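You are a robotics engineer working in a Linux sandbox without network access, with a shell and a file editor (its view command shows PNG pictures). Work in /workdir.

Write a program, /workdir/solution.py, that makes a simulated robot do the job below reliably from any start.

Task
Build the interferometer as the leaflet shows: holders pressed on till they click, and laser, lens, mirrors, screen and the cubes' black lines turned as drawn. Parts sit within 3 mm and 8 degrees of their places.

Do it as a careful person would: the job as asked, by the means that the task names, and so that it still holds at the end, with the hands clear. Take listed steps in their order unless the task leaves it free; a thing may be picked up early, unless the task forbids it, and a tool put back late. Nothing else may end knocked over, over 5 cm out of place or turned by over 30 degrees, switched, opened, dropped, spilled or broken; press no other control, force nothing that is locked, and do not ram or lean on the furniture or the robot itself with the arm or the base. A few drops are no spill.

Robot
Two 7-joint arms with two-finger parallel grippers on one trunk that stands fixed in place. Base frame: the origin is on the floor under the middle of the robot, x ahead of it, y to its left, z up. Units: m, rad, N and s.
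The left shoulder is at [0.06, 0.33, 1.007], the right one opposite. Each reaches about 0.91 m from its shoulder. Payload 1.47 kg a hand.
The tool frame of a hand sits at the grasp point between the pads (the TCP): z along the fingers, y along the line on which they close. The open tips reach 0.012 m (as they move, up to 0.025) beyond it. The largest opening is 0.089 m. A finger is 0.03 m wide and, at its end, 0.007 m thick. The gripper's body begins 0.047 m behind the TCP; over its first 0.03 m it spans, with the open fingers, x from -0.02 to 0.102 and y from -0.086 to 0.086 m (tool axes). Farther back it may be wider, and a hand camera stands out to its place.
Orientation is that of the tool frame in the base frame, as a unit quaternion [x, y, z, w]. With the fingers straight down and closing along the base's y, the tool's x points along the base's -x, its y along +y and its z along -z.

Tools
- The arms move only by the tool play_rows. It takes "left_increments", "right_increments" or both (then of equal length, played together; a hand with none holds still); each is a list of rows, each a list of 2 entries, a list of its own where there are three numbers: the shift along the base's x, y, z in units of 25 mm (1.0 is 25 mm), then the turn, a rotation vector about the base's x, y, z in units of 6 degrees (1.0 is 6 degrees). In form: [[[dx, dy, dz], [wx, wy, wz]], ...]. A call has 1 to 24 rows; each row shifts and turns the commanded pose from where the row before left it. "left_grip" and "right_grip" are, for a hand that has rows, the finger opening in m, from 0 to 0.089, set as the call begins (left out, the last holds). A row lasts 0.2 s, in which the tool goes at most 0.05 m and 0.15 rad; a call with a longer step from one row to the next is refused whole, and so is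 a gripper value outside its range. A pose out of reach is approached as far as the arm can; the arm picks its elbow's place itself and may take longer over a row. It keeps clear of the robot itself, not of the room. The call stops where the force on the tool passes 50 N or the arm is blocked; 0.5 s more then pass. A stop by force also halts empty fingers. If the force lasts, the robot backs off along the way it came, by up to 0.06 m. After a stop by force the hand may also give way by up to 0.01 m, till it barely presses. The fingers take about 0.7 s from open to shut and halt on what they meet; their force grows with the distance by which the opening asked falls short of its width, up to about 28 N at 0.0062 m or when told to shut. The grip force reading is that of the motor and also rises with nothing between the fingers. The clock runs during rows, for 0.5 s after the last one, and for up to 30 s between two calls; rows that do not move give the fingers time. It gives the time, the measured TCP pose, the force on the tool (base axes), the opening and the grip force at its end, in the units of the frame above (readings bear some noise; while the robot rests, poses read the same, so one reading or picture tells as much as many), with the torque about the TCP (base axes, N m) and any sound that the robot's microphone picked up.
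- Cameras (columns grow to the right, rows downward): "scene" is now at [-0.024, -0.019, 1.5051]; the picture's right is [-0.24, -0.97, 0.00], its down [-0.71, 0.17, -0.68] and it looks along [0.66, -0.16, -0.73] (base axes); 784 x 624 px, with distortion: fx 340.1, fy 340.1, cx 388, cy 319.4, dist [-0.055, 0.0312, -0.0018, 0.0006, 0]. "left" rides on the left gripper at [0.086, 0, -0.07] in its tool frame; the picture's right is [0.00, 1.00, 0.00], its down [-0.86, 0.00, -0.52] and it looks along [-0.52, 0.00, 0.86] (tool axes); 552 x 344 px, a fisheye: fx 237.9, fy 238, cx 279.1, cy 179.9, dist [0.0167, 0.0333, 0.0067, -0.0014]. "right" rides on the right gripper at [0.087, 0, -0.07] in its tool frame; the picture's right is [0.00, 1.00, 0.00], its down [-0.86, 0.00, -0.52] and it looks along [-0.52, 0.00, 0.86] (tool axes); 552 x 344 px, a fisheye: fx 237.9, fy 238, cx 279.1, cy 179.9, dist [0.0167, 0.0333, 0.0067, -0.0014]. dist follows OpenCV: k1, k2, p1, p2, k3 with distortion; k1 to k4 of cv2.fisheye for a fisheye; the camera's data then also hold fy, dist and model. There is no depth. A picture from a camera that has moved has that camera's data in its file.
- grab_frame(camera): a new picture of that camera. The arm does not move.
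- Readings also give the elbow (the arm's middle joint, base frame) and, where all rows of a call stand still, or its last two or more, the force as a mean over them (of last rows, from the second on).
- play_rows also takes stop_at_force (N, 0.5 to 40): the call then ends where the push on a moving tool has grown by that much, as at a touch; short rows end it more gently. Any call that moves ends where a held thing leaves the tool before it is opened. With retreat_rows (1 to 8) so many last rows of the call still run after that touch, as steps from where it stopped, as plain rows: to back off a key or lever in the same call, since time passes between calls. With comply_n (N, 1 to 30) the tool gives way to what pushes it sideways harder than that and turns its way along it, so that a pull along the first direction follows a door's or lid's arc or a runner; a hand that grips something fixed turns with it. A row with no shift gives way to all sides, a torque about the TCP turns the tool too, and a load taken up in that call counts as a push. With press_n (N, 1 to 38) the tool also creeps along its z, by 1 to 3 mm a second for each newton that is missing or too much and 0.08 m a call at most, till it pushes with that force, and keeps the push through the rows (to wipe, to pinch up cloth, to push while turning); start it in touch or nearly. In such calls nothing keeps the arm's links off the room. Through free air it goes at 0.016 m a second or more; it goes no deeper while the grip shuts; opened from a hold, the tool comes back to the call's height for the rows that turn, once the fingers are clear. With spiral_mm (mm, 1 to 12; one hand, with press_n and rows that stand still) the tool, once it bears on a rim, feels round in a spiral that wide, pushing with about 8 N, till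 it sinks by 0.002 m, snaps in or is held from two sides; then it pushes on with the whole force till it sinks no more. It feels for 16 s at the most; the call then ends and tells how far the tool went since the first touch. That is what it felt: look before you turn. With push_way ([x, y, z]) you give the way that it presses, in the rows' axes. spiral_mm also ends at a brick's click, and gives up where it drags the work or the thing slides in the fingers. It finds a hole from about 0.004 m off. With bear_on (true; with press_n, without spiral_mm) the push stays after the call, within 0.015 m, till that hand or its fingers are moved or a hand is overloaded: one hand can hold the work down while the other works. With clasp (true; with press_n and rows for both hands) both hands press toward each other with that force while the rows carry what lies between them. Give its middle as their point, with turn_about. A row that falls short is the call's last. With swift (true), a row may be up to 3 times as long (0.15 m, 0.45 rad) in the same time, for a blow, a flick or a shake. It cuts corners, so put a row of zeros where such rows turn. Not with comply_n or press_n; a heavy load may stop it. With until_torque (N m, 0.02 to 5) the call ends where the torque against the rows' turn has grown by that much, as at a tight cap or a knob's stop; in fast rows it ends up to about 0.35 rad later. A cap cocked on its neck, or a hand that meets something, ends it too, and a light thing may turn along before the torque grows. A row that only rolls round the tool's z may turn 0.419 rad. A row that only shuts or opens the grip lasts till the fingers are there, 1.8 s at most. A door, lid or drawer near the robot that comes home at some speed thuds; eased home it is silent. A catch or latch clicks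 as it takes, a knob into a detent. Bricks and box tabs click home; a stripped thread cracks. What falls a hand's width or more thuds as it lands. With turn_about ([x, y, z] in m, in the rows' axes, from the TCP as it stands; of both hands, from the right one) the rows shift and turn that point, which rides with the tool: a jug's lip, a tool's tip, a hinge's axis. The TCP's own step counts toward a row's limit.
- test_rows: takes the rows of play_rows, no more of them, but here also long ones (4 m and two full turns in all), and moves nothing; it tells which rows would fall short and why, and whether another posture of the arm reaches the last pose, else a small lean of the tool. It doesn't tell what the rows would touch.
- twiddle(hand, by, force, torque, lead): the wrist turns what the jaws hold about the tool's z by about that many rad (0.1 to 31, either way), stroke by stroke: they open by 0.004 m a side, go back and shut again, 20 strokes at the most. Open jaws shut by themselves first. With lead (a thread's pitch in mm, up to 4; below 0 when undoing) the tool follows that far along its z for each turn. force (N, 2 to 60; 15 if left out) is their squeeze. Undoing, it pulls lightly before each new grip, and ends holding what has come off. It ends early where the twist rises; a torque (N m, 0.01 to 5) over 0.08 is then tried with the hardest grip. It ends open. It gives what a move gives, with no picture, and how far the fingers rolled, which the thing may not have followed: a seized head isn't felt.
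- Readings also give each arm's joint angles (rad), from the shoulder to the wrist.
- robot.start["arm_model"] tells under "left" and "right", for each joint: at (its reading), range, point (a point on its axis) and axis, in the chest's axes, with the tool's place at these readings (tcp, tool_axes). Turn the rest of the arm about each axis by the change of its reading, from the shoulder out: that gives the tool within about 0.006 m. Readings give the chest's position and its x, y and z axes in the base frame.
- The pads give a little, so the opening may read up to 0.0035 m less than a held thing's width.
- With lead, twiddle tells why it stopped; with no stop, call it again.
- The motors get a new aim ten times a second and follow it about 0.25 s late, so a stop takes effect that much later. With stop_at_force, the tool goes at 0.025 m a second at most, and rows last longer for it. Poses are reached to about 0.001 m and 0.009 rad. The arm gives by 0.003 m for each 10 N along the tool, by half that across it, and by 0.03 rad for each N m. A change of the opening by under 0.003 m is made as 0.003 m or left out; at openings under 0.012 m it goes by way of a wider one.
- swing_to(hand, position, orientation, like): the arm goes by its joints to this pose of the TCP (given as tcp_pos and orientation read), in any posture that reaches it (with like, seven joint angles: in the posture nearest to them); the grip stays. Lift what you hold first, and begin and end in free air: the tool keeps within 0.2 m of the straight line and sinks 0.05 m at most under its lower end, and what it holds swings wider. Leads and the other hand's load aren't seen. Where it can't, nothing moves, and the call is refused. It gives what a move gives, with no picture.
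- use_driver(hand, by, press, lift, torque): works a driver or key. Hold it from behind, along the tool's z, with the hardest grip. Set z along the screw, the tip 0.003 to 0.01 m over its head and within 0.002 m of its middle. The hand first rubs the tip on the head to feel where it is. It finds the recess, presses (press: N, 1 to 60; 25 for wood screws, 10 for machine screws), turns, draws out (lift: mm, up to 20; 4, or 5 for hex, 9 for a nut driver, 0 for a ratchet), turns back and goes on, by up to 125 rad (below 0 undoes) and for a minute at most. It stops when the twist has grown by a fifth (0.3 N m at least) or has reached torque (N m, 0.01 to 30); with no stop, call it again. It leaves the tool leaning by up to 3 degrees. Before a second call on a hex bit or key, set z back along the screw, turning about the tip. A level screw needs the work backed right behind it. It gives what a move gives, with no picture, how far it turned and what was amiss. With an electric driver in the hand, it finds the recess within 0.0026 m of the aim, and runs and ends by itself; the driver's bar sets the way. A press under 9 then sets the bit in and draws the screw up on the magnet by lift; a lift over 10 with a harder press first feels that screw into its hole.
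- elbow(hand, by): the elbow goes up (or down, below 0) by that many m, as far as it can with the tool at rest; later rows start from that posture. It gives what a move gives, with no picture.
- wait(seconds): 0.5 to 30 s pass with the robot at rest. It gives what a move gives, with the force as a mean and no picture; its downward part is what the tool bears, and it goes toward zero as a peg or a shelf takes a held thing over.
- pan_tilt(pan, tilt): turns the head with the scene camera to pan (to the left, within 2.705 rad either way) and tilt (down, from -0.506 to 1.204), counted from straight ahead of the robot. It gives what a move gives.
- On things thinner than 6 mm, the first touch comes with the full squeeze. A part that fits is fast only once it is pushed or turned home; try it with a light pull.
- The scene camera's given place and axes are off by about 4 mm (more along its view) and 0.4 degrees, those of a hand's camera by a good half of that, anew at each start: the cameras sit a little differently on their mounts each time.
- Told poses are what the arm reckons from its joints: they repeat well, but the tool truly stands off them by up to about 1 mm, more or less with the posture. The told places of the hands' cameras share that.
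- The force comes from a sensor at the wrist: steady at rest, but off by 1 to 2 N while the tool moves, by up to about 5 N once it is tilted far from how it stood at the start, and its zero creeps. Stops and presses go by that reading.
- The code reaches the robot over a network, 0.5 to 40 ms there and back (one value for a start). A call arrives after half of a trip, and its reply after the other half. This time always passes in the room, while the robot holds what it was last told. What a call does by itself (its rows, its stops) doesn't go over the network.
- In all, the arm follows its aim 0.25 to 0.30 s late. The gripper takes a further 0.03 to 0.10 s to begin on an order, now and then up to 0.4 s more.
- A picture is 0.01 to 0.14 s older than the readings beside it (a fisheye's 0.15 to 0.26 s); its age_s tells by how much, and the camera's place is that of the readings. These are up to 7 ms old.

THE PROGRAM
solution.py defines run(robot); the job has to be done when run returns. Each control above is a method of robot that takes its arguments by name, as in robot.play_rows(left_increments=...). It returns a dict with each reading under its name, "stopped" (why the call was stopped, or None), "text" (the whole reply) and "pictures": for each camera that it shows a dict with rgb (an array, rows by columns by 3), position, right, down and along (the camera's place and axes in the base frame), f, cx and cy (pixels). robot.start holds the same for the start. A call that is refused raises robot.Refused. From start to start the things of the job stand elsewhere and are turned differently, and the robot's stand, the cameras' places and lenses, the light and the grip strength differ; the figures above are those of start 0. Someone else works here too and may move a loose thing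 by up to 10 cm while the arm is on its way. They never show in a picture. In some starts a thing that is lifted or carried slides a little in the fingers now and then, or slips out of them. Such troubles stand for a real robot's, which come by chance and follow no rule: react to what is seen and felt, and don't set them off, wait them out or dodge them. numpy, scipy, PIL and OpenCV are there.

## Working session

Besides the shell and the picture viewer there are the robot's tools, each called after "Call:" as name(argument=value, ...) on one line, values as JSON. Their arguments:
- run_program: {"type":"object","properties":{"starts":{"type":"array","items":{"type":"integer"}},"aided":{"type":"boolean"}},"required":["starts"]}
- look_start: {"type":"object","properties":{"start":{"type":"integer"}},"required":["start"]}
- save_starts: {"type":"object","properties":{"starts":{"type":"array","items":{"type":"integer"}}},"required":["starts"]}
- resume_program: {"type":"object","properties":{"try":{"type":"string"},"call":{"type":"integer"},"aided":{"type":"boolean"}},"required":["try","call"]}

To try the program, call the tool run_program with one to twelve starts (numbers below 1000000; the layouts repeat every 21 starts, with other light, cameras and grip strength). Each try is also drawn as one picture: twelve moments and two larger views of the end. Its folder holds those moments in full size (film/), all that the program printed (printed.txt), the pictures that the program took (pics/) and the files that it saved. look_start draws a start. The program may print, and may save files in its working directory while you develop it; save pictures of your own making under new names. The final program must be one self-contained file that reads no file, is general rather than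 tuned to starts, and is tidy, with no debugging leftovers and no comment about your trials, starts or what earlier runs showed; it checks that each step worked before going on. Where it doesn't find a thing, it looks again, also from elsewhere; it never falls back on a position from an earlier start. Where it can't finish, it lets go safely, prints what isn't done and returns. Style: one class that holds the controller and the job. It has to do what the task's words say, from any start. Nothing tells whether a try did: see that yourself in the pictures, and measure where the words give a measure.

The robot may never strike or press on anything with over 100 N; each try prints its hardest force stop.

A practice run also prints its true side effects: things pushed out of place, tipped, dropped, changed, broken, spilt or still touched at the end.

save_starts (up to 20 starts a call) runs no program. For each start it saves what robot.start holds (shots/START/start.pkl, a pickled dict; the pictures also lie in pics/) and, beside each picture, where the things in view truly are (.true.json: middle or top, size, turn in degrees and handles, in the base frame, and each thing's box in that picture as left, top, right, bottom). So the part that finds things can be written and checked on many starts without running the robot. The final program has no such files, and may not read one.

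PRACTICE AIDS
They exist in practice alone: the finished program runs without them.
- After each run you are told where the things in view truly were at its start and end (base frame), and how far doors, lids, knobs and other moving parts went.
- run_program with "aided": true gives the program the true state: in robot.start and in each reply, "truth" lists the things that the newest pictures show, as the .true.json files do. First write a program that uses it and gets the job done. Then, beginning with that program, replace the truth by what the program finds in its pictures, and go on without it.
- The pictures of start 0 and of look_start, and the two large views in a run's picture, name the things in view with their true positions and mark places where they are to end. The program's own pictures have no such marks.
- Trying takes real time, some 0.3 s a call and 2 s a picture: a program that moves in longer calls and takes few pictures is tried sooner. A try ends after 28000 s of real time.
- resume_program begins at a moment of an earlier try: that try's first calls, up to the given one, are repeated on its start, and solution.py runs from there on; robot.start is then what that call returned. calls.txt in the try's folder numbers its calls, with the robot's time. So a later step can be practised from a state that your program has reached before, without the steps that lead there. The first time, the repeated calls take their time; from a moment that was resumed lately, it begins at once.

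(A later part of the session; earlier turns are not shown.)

```bash
cd /workdir && ls && ls dev && cat mk.sh && wc -l dev/p1.py dev/p2.py dev/p2b.py dev/p3.py dev/tail.py dev/h_slip.py
```

```text
base.py
cal0.py
cal5.npy
crop.py
data
dev
dims.py
leaf.py
mk.sh
mont.py
pics
runs
sharp.py
sheet.py
shots
solution.py
start0
survey.py
v
vis0.py
brief.py
colours.py
core.py
ds.py
ed.py
h_drop.py
h_few.py
h_post.py
h_slip.py
old
old012
p1.py
p2.py
p2b.py
p3.py
rp.py
t1.py
t10.py
t11.py
t12.py
t13.py
t14.py
t15.py
t16.py
t17.py
t18.py
t19.py
t2.py
t20.py
t21.py
t22.py
t23.py
t3.py
t30.py
t31.py
t32.py
t33.py
t34.py
t35.py
t36.py
t4.py
t40.py
t41.py
t42.py
t43.py
t5.py
t6.py
t7.py
t8.py
t9.py
tail.py
cd /workdir; cat dev/p1.py dev/p2.py dev/p2b.py dev/p3.py > dev/core.py
if [ "$1" = dev ]; then cat dev/core.py dev/tail.py $2 > solution.py; fi
if [ "$1" = final ]; then cp dev/core.py solution.py; fi
  660 dev/p1.py
  226 dev/p2.py
  156 dev/p2b.py
  834 dev/p3.py
   76 dev/tail.py
   29 dev/h_slip.py
 1981 total
```

```bash
cd /workdir && cat dev/p1.py
```

```text
"""Builds the Mach-Zehnder interferometer of the leaflet with the right arm and its hand camera.

Poses are 4 x 4 matrices in the base frame. A part's own frame has its origin in the middle of
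its foot, z up and x along its longer side. The board's frame lies in the middle of its top,
with x along the long side toward the screen's end and y toward the label.
"""
import heapq
from functools import cache
from itertools import islice, takewhile
from types import SimpleNamespace as Record

import cv2
import numpy as np
from scipy.ndimage import maximum_filter
from scipy.optimize import least_squares
from scipy.spatial import ConvexHull, KDTree
from scipy.spatial.transform import Rotation

MM = 1e-3
DEG = np.pi / 180
X, Y, Z = np.eye(3)


def changed(record, **fields):
    return Record(**{**vars(record), **fields})


# ---------------------------------------------------------------- poses

def pose_of(place=(0, 0, 0), turn=(0, 0, 0)):
    """The pose at a place, turned by a rotation vector."""
    pose = np.eye(4)
    pose[:3, :3] = cv2.Rodrigues(np.array(turn, float))[0]
    pose[:3, 3] = place
    return pose


def upright(place, yaw):
    return pose_of(place, yaw * Z)


def shifted(pose, by):
    return pose_of(by) @ pose


def turned(pose, about, turn):
    """The pose after a turn about a point, given as a rotation vector."""
    return pose_of(about, turn) @ shifted(pose, -about)


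def inverse(pose):
    return np.linalg.inv(pose)


def put(pose, points):
    return points @ pose[:3, :3].T + pose[:3, 3]


def turn_of(pose):
    return Rotation.from_matrix(pose[:3, :3]).as_rotvec()


def yaw_of(pose):
    return np.arctan2(pose[1, 0] - pose[0, 1], pose[0, 0] + pose[1, 1])


def heading_of(hand):
    return np.arctan2(hand[0, 1], -hand[1, 1])


def wrap(angle, period=2 * np.pi):
    return (angle + period / 2) % period - period / 2


def norm(vectors):
    return np.linalg.norm(vectors, axis=-1)


def unit(vectors):
    return vectors / (norm(vectors)[..., None] + 1e-12)


def lattice(xs, ys=None):
    """The points of a level grid, as rows."""
    return np.array([(x, y, 0.0) for x in xs for y in (xs if ys is None else ys)])


def spread_out(places, gap):
    """The places, without those that are within a gap of an earlier one."""
    kept = []
    while len(places):
        kept.append(places[0])
        places = places[norm(places - places[0]) > gap]
    return kept


def is_near(one, other, angle=6 * DEG, gap=4 * MM):
    change = inverse(one) @ other
    return norm(change[:3, 3]) < gap and norm(turn_of(change)) < angle


def is_standing(pose):
    return pose[2, 2] > np.cos(12 * DEG)


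def hand_pose(place, heading, lean=0.0):
    """Fingers down, the camera's side toward `heading`, the tips swung that way by `lean`."""
    return upright(place, heading) @ pose_of(turn=-lean * Y) @ np.diag([1.0, -1, -1, 1])


# ---------------------------------------------------------------- shapes, in mm

# Lower and upper bounds of log(red / green), log(blue / green) and log(brightness),
# each counted from the table's own colour.
COLOURS = {
    'bench': ((-0.08, -0.12, -1), (0.08, 0.12, 0.5)),
    'black': ((-0.05, -0.30, -9), (0.60, 0.30, -0.45)),
    'dark': ((0.16, -0.25, -9), (0.55, 0.25, -0.25)),
    'metal': ((0.20, -0.30, -1.3), (0.55, 0.15, 9)),
    'white': ((0.20, -0.20, -0.5), (0.45, 0.22, 9)),
    'mirror': ((-9, -0.45, -9), (0.62, 9, 9)),
    'glass': ((0.07, -0.08, -1.3), (0.28, 0.20, 9)),
    'blue': ((-9, 0.33, -9), (0.32, 9, 9)),
    'green': ((-9, -9, -9), (0.0, -0.25, 9)),
    'red': ((0.88, -0.8, -9), (9, 0.2, 9)),
    'orange': ((0.58, -9, -9), (1.2, -0.30, 9)),
    'brass': ((0.40, -9, -9), (0.90, -0.40, 9)),
}
BENCH_COLOUR, WHITE = np.ravel(COLOURS['bench']), np.ravel(COLOURS['white'])
FACETS = 20


def prism(colour, outline, low, high, axis=2):
    """A convex solid: its bounding planes, points on its edges and spots on its faces.

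    An edge point holds place, run, the normals of both faces and whether these only stand
    for one round face. A spot holds place, normal, area and the bounds of its colour.
    """
    def point(flat, level):
        return np.roll([*flat, level], axis + 1)

    def run(a, b, one, other, soft=False):
        count = int(np.clip(norm(b - a) / 3, 1, 8))
        piece = (b - a) / count * MM
        return [[*(a * MM + (i + 0.5) * piece), *piece, *one, *other, soft] for i in range(count)]

    corners = np.array(outline, float)
    sides = np.roll(corners, -1, 0) - corners
    normals = [point(n, 0) for n in unit(sides[:, ::-1] * [1, -1])]
    up, middle, is_round = point((0, 0), 1), corners.mean(0), len(corners) > 4
    planes, edges, spots = [[*up, high * MM], [*-up, -low * MM]], [], []
    for i, (a, side, normal) in enumerate(zip(corners, sides, normals)):
        planes.append([*normal, normal @ point(a, 0) * MM])
        edges += run(point(a, low), point(a, high), normal, normals[i - 1], is_round)
        wedge = norm(side) * (normal @ point(a - middle, 0)) / 2
        for level, out, inward in ((low, -up, 0.3), (high, up, 0.7)):
            edges += run(point(a, level), point(a + side, level), normal, out)
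            for along in (0.5,) if is_round else (0.25, 0.75):
                rim, share = a + along * side, 1 if is_round else 0.5
                spots.append([*point(rim, low + inward * (high - low)) * MM, *normal,
                              share * norm(side) * (high - low) / 2])
                spots.append([*point(middle + 0.65 * (rim - middle), level) * MM, *out,
                              share * wedge])
    bounds = np.tile(np.ravel(COLOURS[colour]), (len(spots), 1))
    return Record(planes=np.resize(planes, (FACETS + 2, 4)), edges=np.array(edges),
                  spots=np.c_[spots, bounds],
                  corners=[point(a, level) * MM for a in corners for level in (low, high)])


def box(colour, x, y, z):
    return prism(colour, [(x[0], y[0]), (x[1], y[0]), (x[1], y[1]), (x[0], y[1])], *z)


def slab(colour, length, depth, z):
    return box(colour, (-length / 2, length / 2), (-depth / 2, depth / 2), z)


def rod(colour, radius, span, axis=2, middle=(0, 0)):
    angles = (np.arange(FACETS) + 0.5) * 2 * np.pi / FACETS
    return prism(colour, middle + radius * np.c_[np.cos(angles), np.sin(angles)], *span, axis)


def shape(solids):
    edges = np.vstack([solid.edges for solid in solids])
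    return Record(edges=edges, spots=np.vstack([solid.spots for solid in solids]),
                  corners=np.vstack([solid.corners for solid in solids]),
                  planes=np.array([solid.planes for solid in solids]), height=edges[:, 2].max())


def resting_poses(points, downs):
    """The poses in which a body lies on a floor, with each of some directions roughly down."""
    planes, poses = ConvexHull(points).equations, []
    gaps = -planes @ [0, 0, 0.55 * points[:, 2].max(), 1]
    for down in downs:
        *normal, offset = planes[np.argmax(planes[:, :3] @ down / gaps)]
        poses.append(pose_of(-offset * Z, Rotation.align_vectors(-Z, normal)[0].as_rotvec()))
    return poses


def handles_at(model, pose, width, exact):
    """The handle at a pose whose y is the closing line, and for an exact one, some a little askew.

    An exact handle tells how the part sits between the pads; the others only serve to lift it.
    """
    points = model.edges[::2, :3]
    wider = points[np.abs(put(inverse(pose), points)[:, 1]) > width / 2 + MM]
    handle = Record(pose=pose, width=width, wider=wider, exact=exact)
    return [handle] + [changed(handle, pose=pose @ pose_of(turn=11 * DEG * axis), exact=False)
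                       for axis in (X, -X, Z, -Z) if exact]


def kind(name, solids, ways, grips, contact, tips, sides, seat=None, sink=0, faces=None):
    """One kind of part. The first solid is its body, by whose colour it is found.

    ways: how many turns about z look alike (0: round).
    grips: the hand's heading in degrees and the width, for each way to take it upright.
    contact: the point to have between the pads then. tips: the lowest that the fingers may reach.
    sides: what may point down once it has fallen over.
    seat: the height at which it bears the next part. sink: how deep it goes into what bears it.
    faces: the point and the width for a further pinch along y.
    """
    model, body = shape(solids), solids[0].edges[:, 2]
    middle = np.array([contact[0] * MM, 0, (body.min() + body.max()) / 2])
    grips = [(heading * DEG, width * MM) for heading, width in grips]
    places = [(upright(middle, heading), width, True) for heading, width in grips]
    for way in (0, np.pi):
        places.append((pose_of(model.height / 2 * Z, (way - np.pi / 2) * X), model.height, True))
        if faces:
            places.append((upright(np.multiply(faces[0], MM), way), faces[1] * MM, True))
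    if any(solid is SHAFT for solid in solids):
        places += [(upright(z * Z, way * DEG), 12.6 * MM, False)
                   for z in (0.01, 0.028) for way in range(0, 360, 15)]
    return Record(
        name=name, **vars(model), ways=ways, colour=solids[0].spots[0, 7:], grips=grips,
        handles=[handle for place in places for handle in handles_at(model, *place)],
        contact=np.array(contact) * MM, middle=middle, tips=tips * MM, seat=seat and seat * MM,
        sink=sink * MM, rests=resting_poses(model.corners, [-Z, *sides]))


def by_ends(width):
    return [(90, width), (270, width)]


def by_sides(width):
    return [(0, width), (180, width)]


SHAFT = rod('metal', 6.3, (0, 48))
HOLDER = kind(
    'holder', [rod('black', 12.5, (3, 43)), rod('metal', 15.5, (0, 4.5)),
               rod('metal', 9.6, (42, 43.15)), rod('black', 6.3, (42, 43.3))],
    0, [(heading, 25) for heading in range(0, 360, 15)], (0, 0, 25), 7, [X, Z], seat=12, sink=7.5)
LENS = kind(
    'lens post', [rod('dark', 16.75, (-6, 6), 1, (64, 0)), SHAFT,
                  rod('glass', 11, (-6.15, 6.15), 1, (64, 0))],
    2, by_ends(33.5), (0, 0, 64), 48, [Y, -Y, X], sink=31, faces=((0, 0, 64), 12))
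CRADLE = kind(
    'laser cradle', [slab('dark', 58, 26, (46, 57)), SHAFT],
    2, by_ends(58) + by_sides(26), (0, 0, 51), 36, [Y, -Y, X, Z], seat=50.5, sink=31)
CLIP = kind(
    'screen clip', [slab('green', 58, 13, (46, 60.5)), SHAFT],
    2, by_ends(58), (0, 0, 53), 36, [Y, -Y, Z], seat=50.5, sink=31, faces=((0, 0, 53), 13))
MOUNT = kind(
    'kinematic mount', [slab('dark', 40, 16, (46, 59)), box('dark', (-15, 15), (8, 15), (46, 76)),
                        rod('brass', 5.3, (18.5, 25), 1, (70, -9)),
                        rod('brass', 5.3, (18.5, 25), 1, (53, 9)), SHAFT],
    1, by_ends(40), (0, 0, 52), 36, [Y, -Y, X, -X], seat=50.5, sink=31, faces=((6, 8.5, 53), 33))
STAGE = kind(
    'cube table', [slab('blue', 33, 33, (46, 56)), SHAFT],
    4, by_ends(33) + by_sides(33), (0, 0, 51), 36, [Y, -Y, X, -X, Z], seat=50.5, sink=31)
CUBE = kind(
    'beam splitter cube',
    [slab('glass', 24.6, 24.6, (0, 25)),
     prism('dark', [(-10.7, -12.3), (12.3, 10.7), (10.7, 12.3), (-12.3, -10.7)], 24, 25.15)],
    2, by_ends(25) + by_sides(25), (0, 0, 17), 8.5, [Y, -Y, X, -X, Z], sink=5.5)
LASER = kind(
    'laser', [slab('red', 50, 18, (0, 25)), rod('brass', 6, (24, 34.5), 0, (0, 13.5)),
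              prism('brass', [(-8, -6), (16, 0), (-8, 6)], 24, 25.15)],
    1, by_sides(18) + by_ends(59.5), (4.75, 0, 17), 9, [Y, -Y, -X, Z], sink=6.5)
SCREEN = kind(
    'screen', [slab('white', 50, 5, (0, 50))], 2, by_ends(50), (0, 0, 32), 15, [Y, -Y], sink=10)
MIRROR = kind(
    'mirror slide', [slab('orange', 32, 8, (0, 36)), rod('mirror', 12.5, (-4.15, -3), 1, (18, 0))],
    1, by_ends(32), (0, -7, 24), 12, [Y, -Y, X, -X], sink=8.5)

# The racks' places, each with its piece of the plate, in the frame of the part that stands there.
POST_SOCKET = shape([slab('white', 30, 82, (-5, 0)), rod('white', 12.5, (0, 23))])
SLIDE_SOCKET = shape([slab('white', 56, 66, (-5, 0)), slab('white', 39, 15, (0, 8.5))])
SCREEN_SOCKET = shape([slab('white', 56, 66, (-5, 0)), slab('white', 58, 12, (0, 11))])

# The leaflet: the studs on the board, and picture by picture what goes on which, with its turn.
STUDS = {
    'screen': (112.5, 75), 'second cube': (112.5, 0), 'far mirror': (37.5, 0),
    'near mirror': (112.5, -75), 'first cube': (37.5, -75), 'lens': (-37.5, -75),
    'laser': (-112.5, -75),
}
PICTURES = [
    [(HOLDER, stud, 0) for stud in STUDS],
    [(LENS, 'lens', 90), (CRADLE, 'laser', 0), (CLIP, 'screen', 0)],
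    [(STAGE, 'second cube', 0), (STAGE, 'first cube', 0),
     (MOUNT, 'far mirror', 45), (MOUNT, 'near mirror', -135)],
    [(CUBE, 'second cube', 0), (CUBE, 'first cube', 0), (LASER, 'laser', 0), (SCREEN, 'screen', 0)],
    [(MIRROR, 'far mirror', 45), (MIRROR, 'near mirror', -135)],
]
STEPS = [Record(picture=number, stud=stud, kind=model, turn=turn * DEG)
         for number, entries in enumerate(PICTURES) for model, stud, turn in entries]
KINDS = [STAGE, CLIP, LASER, MIRROR, CUBE, CRADLE, MOUNT, HOLDER, LENS, SCREEN]
POSTS = [LENS, CRADLE, CLIP, STAGE, MOUNT]
RACKED = POSTS + [SCREEN, MIRROR]
SOCKETS = {SCREEN.name: SCREEN_SOCKET, MIRROR.name: SLIDE_SOCKET,
           **{post.name: POST_SOCKET for post in POSTS}}
RACK_FLOOR = 5 * MM

BOARD_SIZE = np.array([300, 229]) * MM
BOARD_THICKNESS = 17.3 * MM
BENCH_HEIGHT = 0.74
BEAMS = [('laser', 'near mirror'), ('near mirror', 'screen'), ('first cube', 'far mirror'),
         ('far mirror', 'second cube')]
BEAM_POINTS = np.array([(*point, 0) for start, end in BEAMS
                        for point in np.linspace(STUDS[start], STUDS[end], 25)]) * MM
GRID = lattice(np.arange(-162.5, 163, 25) * MM, np.arange(-125, 126, 25) * MM)
DOTS = GRID[(np.abs(GRID[:, :2]) < BOARD_SIZE / 2).all(1)]
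NO_DOTS = GRID[(np.abs(GRID[:, :2]) > BOARD_SIZE / 2).any(1)]


# ---------------------------------------------------------------- the hand

CAMERA = np.array([87, 0, -70]) * MM
BODY_BOXES = np.array([[(-22, -56, -77), (22, 56, -47)], [(-42, -60, -170), (42, 60, -77)],
                       [(68, -18, -100), (104, 18, -60)], [(42, -9, -130), (80, 9, -85)],
                       [(-45, -45, -290), (45, 45, -170)]]) * MM


def tip_length(opening):
    """How far the fingers reach past the TCP."""
    return np.interp(opening / MM, [20, 33, 58, 75, 89], [25, 24.5, 21, 16.5, 12]) * MM


def finger_boxes(opening):
    """The fingers, from their tips up, as boxes (lowest corner, highest corner) in the tool frame."""
    gap, tip, boxes = opening / 2 / MM, tip_length(opening) / MM, []
    for start, end, thick in ((0, 6, 8), (6, 13, 10), (13, 26, 13), (26, 40, 17), (40, 50, 28),
                              (50, 60, 39), (60, 95, 50)):
        boxes.append([(-15, gap, tip - end), (15, gap + thick, tip - start)])
        boxes.append([(-15, -gap - thick, tip - end), (15, -gap, tip - start)])
    return np.array(boxes) * MM


def corners_of(boxes):
    """The corners of a box or of several, as rows."""
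    return boxes[..., list(np.ndindex(2, 2, 2)), [0, 1, 2]].reshape(-1, 3)
< truncated lines 352-355 >
...ning), BODY_BOXES])


def moved_planes(pose, planes):
    normals = planes[..., :3] @ pose[:3, :3].T
    return np.dstack([normals, planes[..., 3] + normals @ pose[:3, 3]])


# ---------------------------------------------------------------- pictures

LIKE = 0.27  # the least likeness at which a part counts as seen


def make_view(picture, hand, opening, mount_error):
    """A hand camera picture, made ready for measuring."""
    told = pose_of(picture['position'])
    told[:3, :3] = Rotation.from_matrix(
        np.c_[picture['right'], picture['down'], picture['along']]).as_matrix()
    image = cv2.GaussianBlur(picture['rgb'].astype(np.float32), (0, 0), 0.7)
    pixels = image[::2, ::2].reshape(-1, 3)
    red, green, blue = pixels.T
    bench = pixels[(green > 1.15 * red) & (green < 1.6 * red) & (blue > 0.68 * green)
                   & (blue < 1.1 * green) & (green > 30)]
    bench = np.percentile(bench if len(bench) > 200 else pixels, 60, axis=0)
    logs = np.log((image + 6) / (bench + 6)).astype(np.float32)
    soft = np.log(image + 20)
    gx, gy = (cv2.Sobel(soft, cv2.CV_32F, i, 1 - i) / 8 for i in (1, 0))
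    grain = np.dstack([(gx * gx - gy * gy).sum(2), (2 * gx * gy).sum(2)])
    grain /= maximum_filter((gx * gx + gy * gy).sum(2), 3)[..., None] + 0.05 ** 2
    boxes = finger_boxes(opening)
    view = Record(
        told=told, pose=told @ mount_error, hand=hand, image=image, grain=grain,
        tint=np.dstack([logs[..., 0] - logs[..., 1], logs[..., 2] - logs[..., 1], logs.mean(2)]),
        focal=np.array([picture['f'], picture['fy']]), bend=picture['dist'],
        centre=np.array([picture['cx'], picture['cy']]),
        fingers=moved_planes(hand, np.array(
            [np.c_[np.r_[np.eye(3), -np.eye(3)], np.r_[high, -low]] for low, high in boxes])))
    rows, columns = np.indices(image.shape[:2])
    view.open = np.float32(in_frame(view, np.dstack([columns, rows])))
    for corners in boxes:
        pixels = project(view, put(hand, corners_of(corners)))
        cv2.fillConvexPoly(view.open, cv2.convexHull(np.int32(pixels)), 0)
    return view


def project(view, points):
    local = (points - view.pose[:3, 3]) @ view.pose[:3, :3]
    radius = norm(local[..., :2]) + 1e-12
    angle = np.arctan2(radius, local[..., 2])
    angle = angle * np.polyval([*view.bend[::-1], 1], angle * angle)
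    return local[..., :2] * (angle / radius)[..., None] * view.focal + view.centre


def in_frame(view, pixels):
    """Within the picture, the fisheye's circle, and above the strip that the hand covers."""
    height, width = view.image.shape[:2]
    return ((pixels > 3).all(-1) & (pixels[..., 0] < width - 4) & (pixels[..., 1] < 0.92 * height)
            & (norm(pixels - view.centre) < 0.49 * width))


def sample(image, pixels):
    flat = pixels.reshape(len(pixels), -1, 2).astype(np.float32)
    values = cv2.remap(image, flat, None, cv2.INTER_LINEAR)
    return values.reshape(pixels.shape[:-1] + image.shape[2:])


def has_colour(tint, bounds):
    bounds, inside = np.float32(bounds), 0.5
    for i, softness in enumerate((0.08, 0.1, 0.3)):
        margin = np.minimum(tint[..., i] - bounds[..., i], bounds[..., i + 3] - tint[..., i])
        inside = np.minimum(inside, margin / softness)
    return np.maximum(inside + 0.5, 0)


def hidden(points, eye, blinds):
    """Which points are hidden from the eye by groups of convex solids, given by their planes."""
    result = np.zeros(len(points), bool)
    for planes in blinds:
        normals = planes[..., :3].transpose(1, 0, 2)
        depth = normals @ points.T
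        rate = (normals @ eye)[..., None] - depth + 1e-12
        reach = (planes[..., 3].T[..., None] - 0.05 * MM - depth) / rate
        result |= (np.where(rate < 0, reach, 0).max(0) < np.where(rate > 0, reach, 1).min(0)).any(0)
    return result


def aimed(view, things, place, level=0.0):
    """The view, knowing what may hide a place: fingers, things, and all that is below a level."""
    eye = view.pose[:3, 3]
    sight = eye + np.linspace(0, 1, 20)[:, None] * (place - eye)
    blinds = [moved_planes(thing.pose, thing.kind.planes) for thing in things
              if norm(sight - middle_of(thing)).min() < 0.065]
    return changed(view, blinds=[view.fingers, np.array([[[0, 0, 1, level]]])] + blinds)


def middle_of(thing):
    return put(thing.pose, thing.kind.height / 2 * Z)


def showing(model, pose, view):
    """The edge points and spots that an aimed view shows of a part, and their share of all."""
    eye = put(inverse(pose), view.pose[:3, 3])
    edges, spots = model.edges, model.spots.copy()
    one, other = (((eye - edges[:, :3]) * edges[:, i:i + 3]).sum(1) > 0 for i in (6, 9))
    edges = edges[np.where(edges[:, 12] > 0, one != other, one | other)]
    spots[:, 6] *= (unit(eye - spots[:, :3]) * spots[:, 3:6]).sum(1)
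    rows = np.vstack([edges, spots[spots[:, 6] > 0]])
    is_edge = np.arange(len(rows)) < len(edges)
    facing, points = ~hidden(rows[:, :3], eye, [model.planes]), put(pose, rows[:, :3])
    shown = (facing & in_frame(view, project(view, points))
             & ~hidden(points, view.pose[:3, 3], view.blinds))
    return rows[shown & is_edge], rows[shown & ~is_edge], shown[facing & is_edge].mean()


def outline(view, pose, edges):
    """Edge points as pixels, the edges' normals there, and weights for their length."""
    pixels = project(view, put(pose, edges[:, :3]))
    run = project(view, put(pose, edges[:, :3] + edges[:, 3:6])) - pixels
    return pixels, unit(run)[:, ::-1] * [-1, 1], np.minimum(norm(run) / 4, 1)


def likeness(model, pose, views, shifts=np.zeros((1, 3))):
    """How well edges and colours agree with a part at a pose, for each of some small shifts.

    It runs from 0 to nearly 1, and is 0 where too little of the part would show.
    """
    def swept(rows):
        points = put(pose, rows[:, :3])
        pixels = project(view, points)
        slopes = (project(view, points[:, None] + MM * np.eye(3)) - pixels[:, None]) / MM
        return pixels[:, None] + shifts @ slopes

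    scores = []
    for view in views:
        edges, spots, share = showing(model, pose, view)
        if share < 0.25 or len(spots) < 3:
            continue
        _, normals, lengths = outline(view, pose, edges)
        (nx, ny), grain, areas = normals.T, sample(view.grain, swept(edges)), np.sqrt(spots[:, 6])
        edge = lengths * (nx * nx - ny * ny) @ grain[..., 0] + lengths * 2 * nx * ny @ grain[..., 1]
        colour = areas @ has_colour(sample(view.tint, swept(spots)), spots[:, None, 7:])
        scores.append(np.sqrt(np.maximum(edge, 0) / lengths.sum()) * colour / areas.sum())
    return np.mean(scores, 0) if scores else np.zeros(len(shifts))


def best_match(model, poses, views, reach, axes=np.array([X, Y])):
    """The score and pose of the best match among the poses, each shifted by up to `reach`."""
    step = norm(put(poses[0], model.contact) - views[0].pose[:3, 3]) / 170
    ticks = np.arange(-np.ceil(reach / step), np.ceil(reach / step) + 1) * step
    shifts = np.stack(np.meshgrid(*[ticks] * len(axes)), -1).reshape(-1, len(axes)) @ axes
    scores = np.array([likeness(model, pose, views, shifts) for pose in poses])
    i, j = np.unravel_index(scores.argmax(), scores.shape)
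    return scores[i, j], shifted(poses[i], shifts[j])


def find_edges(view, pixels, normals, reach):
    """The offset of the nearest clear edge along each normal, and a weight for it."""
    offsets = np.arange(-reach - 0.75, reach + 0.8, 0.25)
    values = sample(view.image, pixels[:, None] + offsets[:, None] * normals[:, None])
    slope, offsets = norm(values[:, 4:] - values[:, :-4]), offsets[3:-3]
    before, here, after = slope[:, :-2], slope[:, 1:-1], slope[:, 2:]
    peaks = (here > before) & (here >= after)
    index = (peaks * np.sqrt(here) * np.exp(-(offsets / reach) ** 2)).argmax(1)
    at = np.arange(len(index)), index
    a, b, c = before[at], here[at], after[at]
    fine = np.clip(0.125 * (a - c) / np.minimum(a - 2 * b + c, -1e-6), -0.25, 0.25)
    return offsets[index] + fine, peaks[at] * np.minimum(b / (4 + 0.08 * values.mean((1, 2))), 1)


def fit_part(model, pose, views, spread, axes=np.eye(3), expected=None):
    """Draws a part's pose onto the edges in some views.

    spread tells by how many mm and degrees, along and about the axes (columns) through the part's
    contact point, it may differ from the expected pose.
    """
    expected = pose if expected is None else expected
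    pivot = pose_of(put(expected, model.contact))
    pivot[:3, :3] = axes
    scale = np.array(spread) * np.repeat([MM, DEG], 3)

    def posed(change):
        return pivot @ pose_of(*np.split(change * scale, 2)) @ inverse(pivot) @ expected

    start = inverse(pivot) @ pose @ inverse(expected) @ pivot
    change = np.r_[start[:3, 3], turn_of(start)] / scale
    for reach in (3, 2.5, 2, 2, 1.5, 1.5):
        rows = [np.zeros((1, 8))]
        for view in views:
            edges = showing(model, posed(change), view)[0]
            if len(edges) < 12:
                continue
            pixels, normals, lengths = outline(view, posed(change), edges)
            offsets, clarity = find_edges(view, pixels, normals, reach)
            moved = project(view, np.array([put(posed(change + nudge), edges[:, :3])
                                            for nudge in 0.01 * np.eye(6)]))
            rows.append(np.c_[((moved - pixels) * normals).sum(2).T / 0.01, offsets,
                              clarity * lengths])
        rows = np.vstack(rows)
        slopes, offsets, weights, step = rows[:, :6], rows[:, 6], rows[:, 7], np.zeros(6)
        for _ in range(4):
            trust = weights / (1 + ((offsets - slopes @ step) / (0.4 * reach)) ** 2) / 0.8 ** 2
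            step = np.linalg.solve(slopes.T * trust @ slopes + np.eye(6),
                                   slopes.T @ (trust * offsets) - change)
        change = change + step
    return posed(change)


# ---------------------------------------------------------------- the board

def search_board(view, level, yaws):
    """A rough pose of the board, from its pale plate and its red beams seen from above."""
    cell, half = 4 * MM, 52
    xs, ys = np.arange(0.25, 1.15, cell), np.arange(-0.9, 0.45, cell)
    pixels = project(view, np.stack(np.broadcast_arrays(xs[:, None], ys, level), -1))
    tint = sample(view.tint, pixels) * in_frame(view, pixels)[..., None]
    plate = has_colour(tint, WHITE)
    beams = np.clip(tint[..., 0] - 0.42, 0, 0.2) * 5 * (cv2.blur(plate, (7, 7)) > 0.4)
    seen = cv2.GaussianBlur(np.dstack([plate, beams]).astype(np.float32), (0, 0), 1)
    best = -1, None
    for yaw in yaws:
        def cells(points):
            flat = put(upright((0, 0, 0), yaw), np.c_[points, np.zeros(len(points))])
            return np.int32((flat[:, 1::-1] / cell + half) * 16)

        sketch = np.zeros((2, 2 * half + 1, 2 * half + 1), np.float32)
        corners = np.array([(-1, -1), (1, -1), (1, 1), (-1, 1)]) * BOARD_SIZE / 2
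        cv2.fillConvexPoly(sketch[0], cells(corners), 1, shift=4)
        for ends in BEAMS:
            cv2.polylines(sketch[1], [cells(np.array([STUDS[e] for e in ends]) * MM)], False, 3,
                          shift=4)
        scores = cv2.matchTemplate(seen, np.dstack(sketch), cv2.TM_CCOEFF_NORMED)
        i, j = np.unravel_index(scores.argmax(), scores.shape)
        if scores[i, j] > best[0]:
            best = scores[i, j], upright((xs[i + half], ys[j + half], level), yaw)
    return best[1]


def find_dots(view, board, reach, dots=DOTS):
    """Those dots of the board's grid that show clean, and their pixels."""
    patch = lattice(np.arange(-9, 9.1, 0.6) * MM)
    radius, grey = norm(patch), view.image.mean(2)
    ring = (radius > 4.6 * MM) & (radius < 7 * MM)
    places = dots.copy()
    for limit in (reach, 5 * MM, 4.4 * MM):
        values = sample(grey, project(view, put(board, places[:, None] + patch)))
        ground = np.median(values[:, ring], axis=1) + 1e-3
        ink = np.clip(0.9 - values / ground[:, None], 0, 1) * (radius < limit)
        places += ink @ patch / (ink.sum(1)[:, None] + 1e-6)
    pixels = project(view, put(board, places))
    clean = ((values[:, ring].std(1) < 0.065 * ground) & (ink.max(1) > 0.12) & (ground > 30)
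             & in_frame(view, pixels))
    return dots[clean], pixels[clean]


def is_off_by_rows(view, board):
    """Whether the board's rim or its red beams show that a pose is off by whole rows of dots."""
    pixels = project(view, put(board, DOTS))
    bare = has_colour(sample(view.tint, pixels), BENCH_COLOUR) * sample(view.open, pixels)
    dots, pixels = find_dots(view, board, 5 * MM, NO_DOTS)
    if (bare > 0.5).sum() > 4 or (norm(project(view, put(board, dots)) - pixels) < 1).sum() > 2:
        return True
    shifts = lattice(np.arange(-4, 5) * 25 * MM)[:, None, None]
    across = np.array([0, 1, -1])[:, None] * (X - Y) * 6 * MM
    pixels = project(view, put(board, shifts + BEAM_POINTS[:, None] + across))
    red = sample(view.tint, pixels)[..., 0]
    line = np.clip((red[..., 0] - red[..., 1:].max(2)) / 0.2, 0, 1) * (red.min(2) > 0.2)
    scores = (line * sample(view.open, pixels).min(2)).sum(1)
    return scores.max() > 1.2 * scores[len(scores) // 2] + 16


def fit_board(view, board, reaches=(7 * MM, 5 * MM)):
    """The board's pose in a view from a near guess, or None where its marks don't bear that out."""
    scale = np.array([8 * MM, 8 * MM, 3 * MM, 0.4 * DEG, 0.4 * DEG, 3 * DEG])
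    for reach in reaches:
        dots, pixels = find_dots(view, board, reach)
        if len(dots) < 10:
            return None

        def misfit(change):
            trial = board @ pose_of(*np.split(change * scale, 2))
            return np.r_[(project(view, put(trial, dots)) - pixels).ravel() / 0.15, change]

        fit = least_squares(misfit, np.zeros(6), loss='soft_l1')
        board = board @ pose_of(*np.split(fit.x * scale, 2))
    close = norm(project(view, put(board, dots)) - pixels) < 0.6
    return None if close.sum() < max(10, 0.7 * len(dots)) or is_off_by_rows(view, board) else board


def fit_mount(views, board, felt_height=None):
    """The hand camera's true offset from its told place, and the board's pose, from views of it."""
    def unpack(guess):
        return (pose_of(guess[:3] * MM, guess[3:6] * DEG),
                board @ upright(guess[6:9] * MM, guess[9] * DEG))

    def misfit(guess):
        error, level_board = unpack(guess)
        terms = [guess[:3] / 2.5, guess[3:6] / 0.25]
        if felt_height is not None:
            terms.append([(level_board[2, 3] - felt_height) / (0.3 * MM)])
        for view in views:
            gap = inverse(view.told @ error) @ level_board @ inverse(view.board) @ view.pose
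            far = max(1, (view.pose[2, 3] - board[2, 3]) / 0.25) ** 2
            terms += [gap[:3, 3] / (0.5 * MM * far), turn_of(gap) / (0.1 * DEG * far)]
        return np.concatenate(terms)

    return unpack(least_squares(misfit, np.zeros(10)).x)
```

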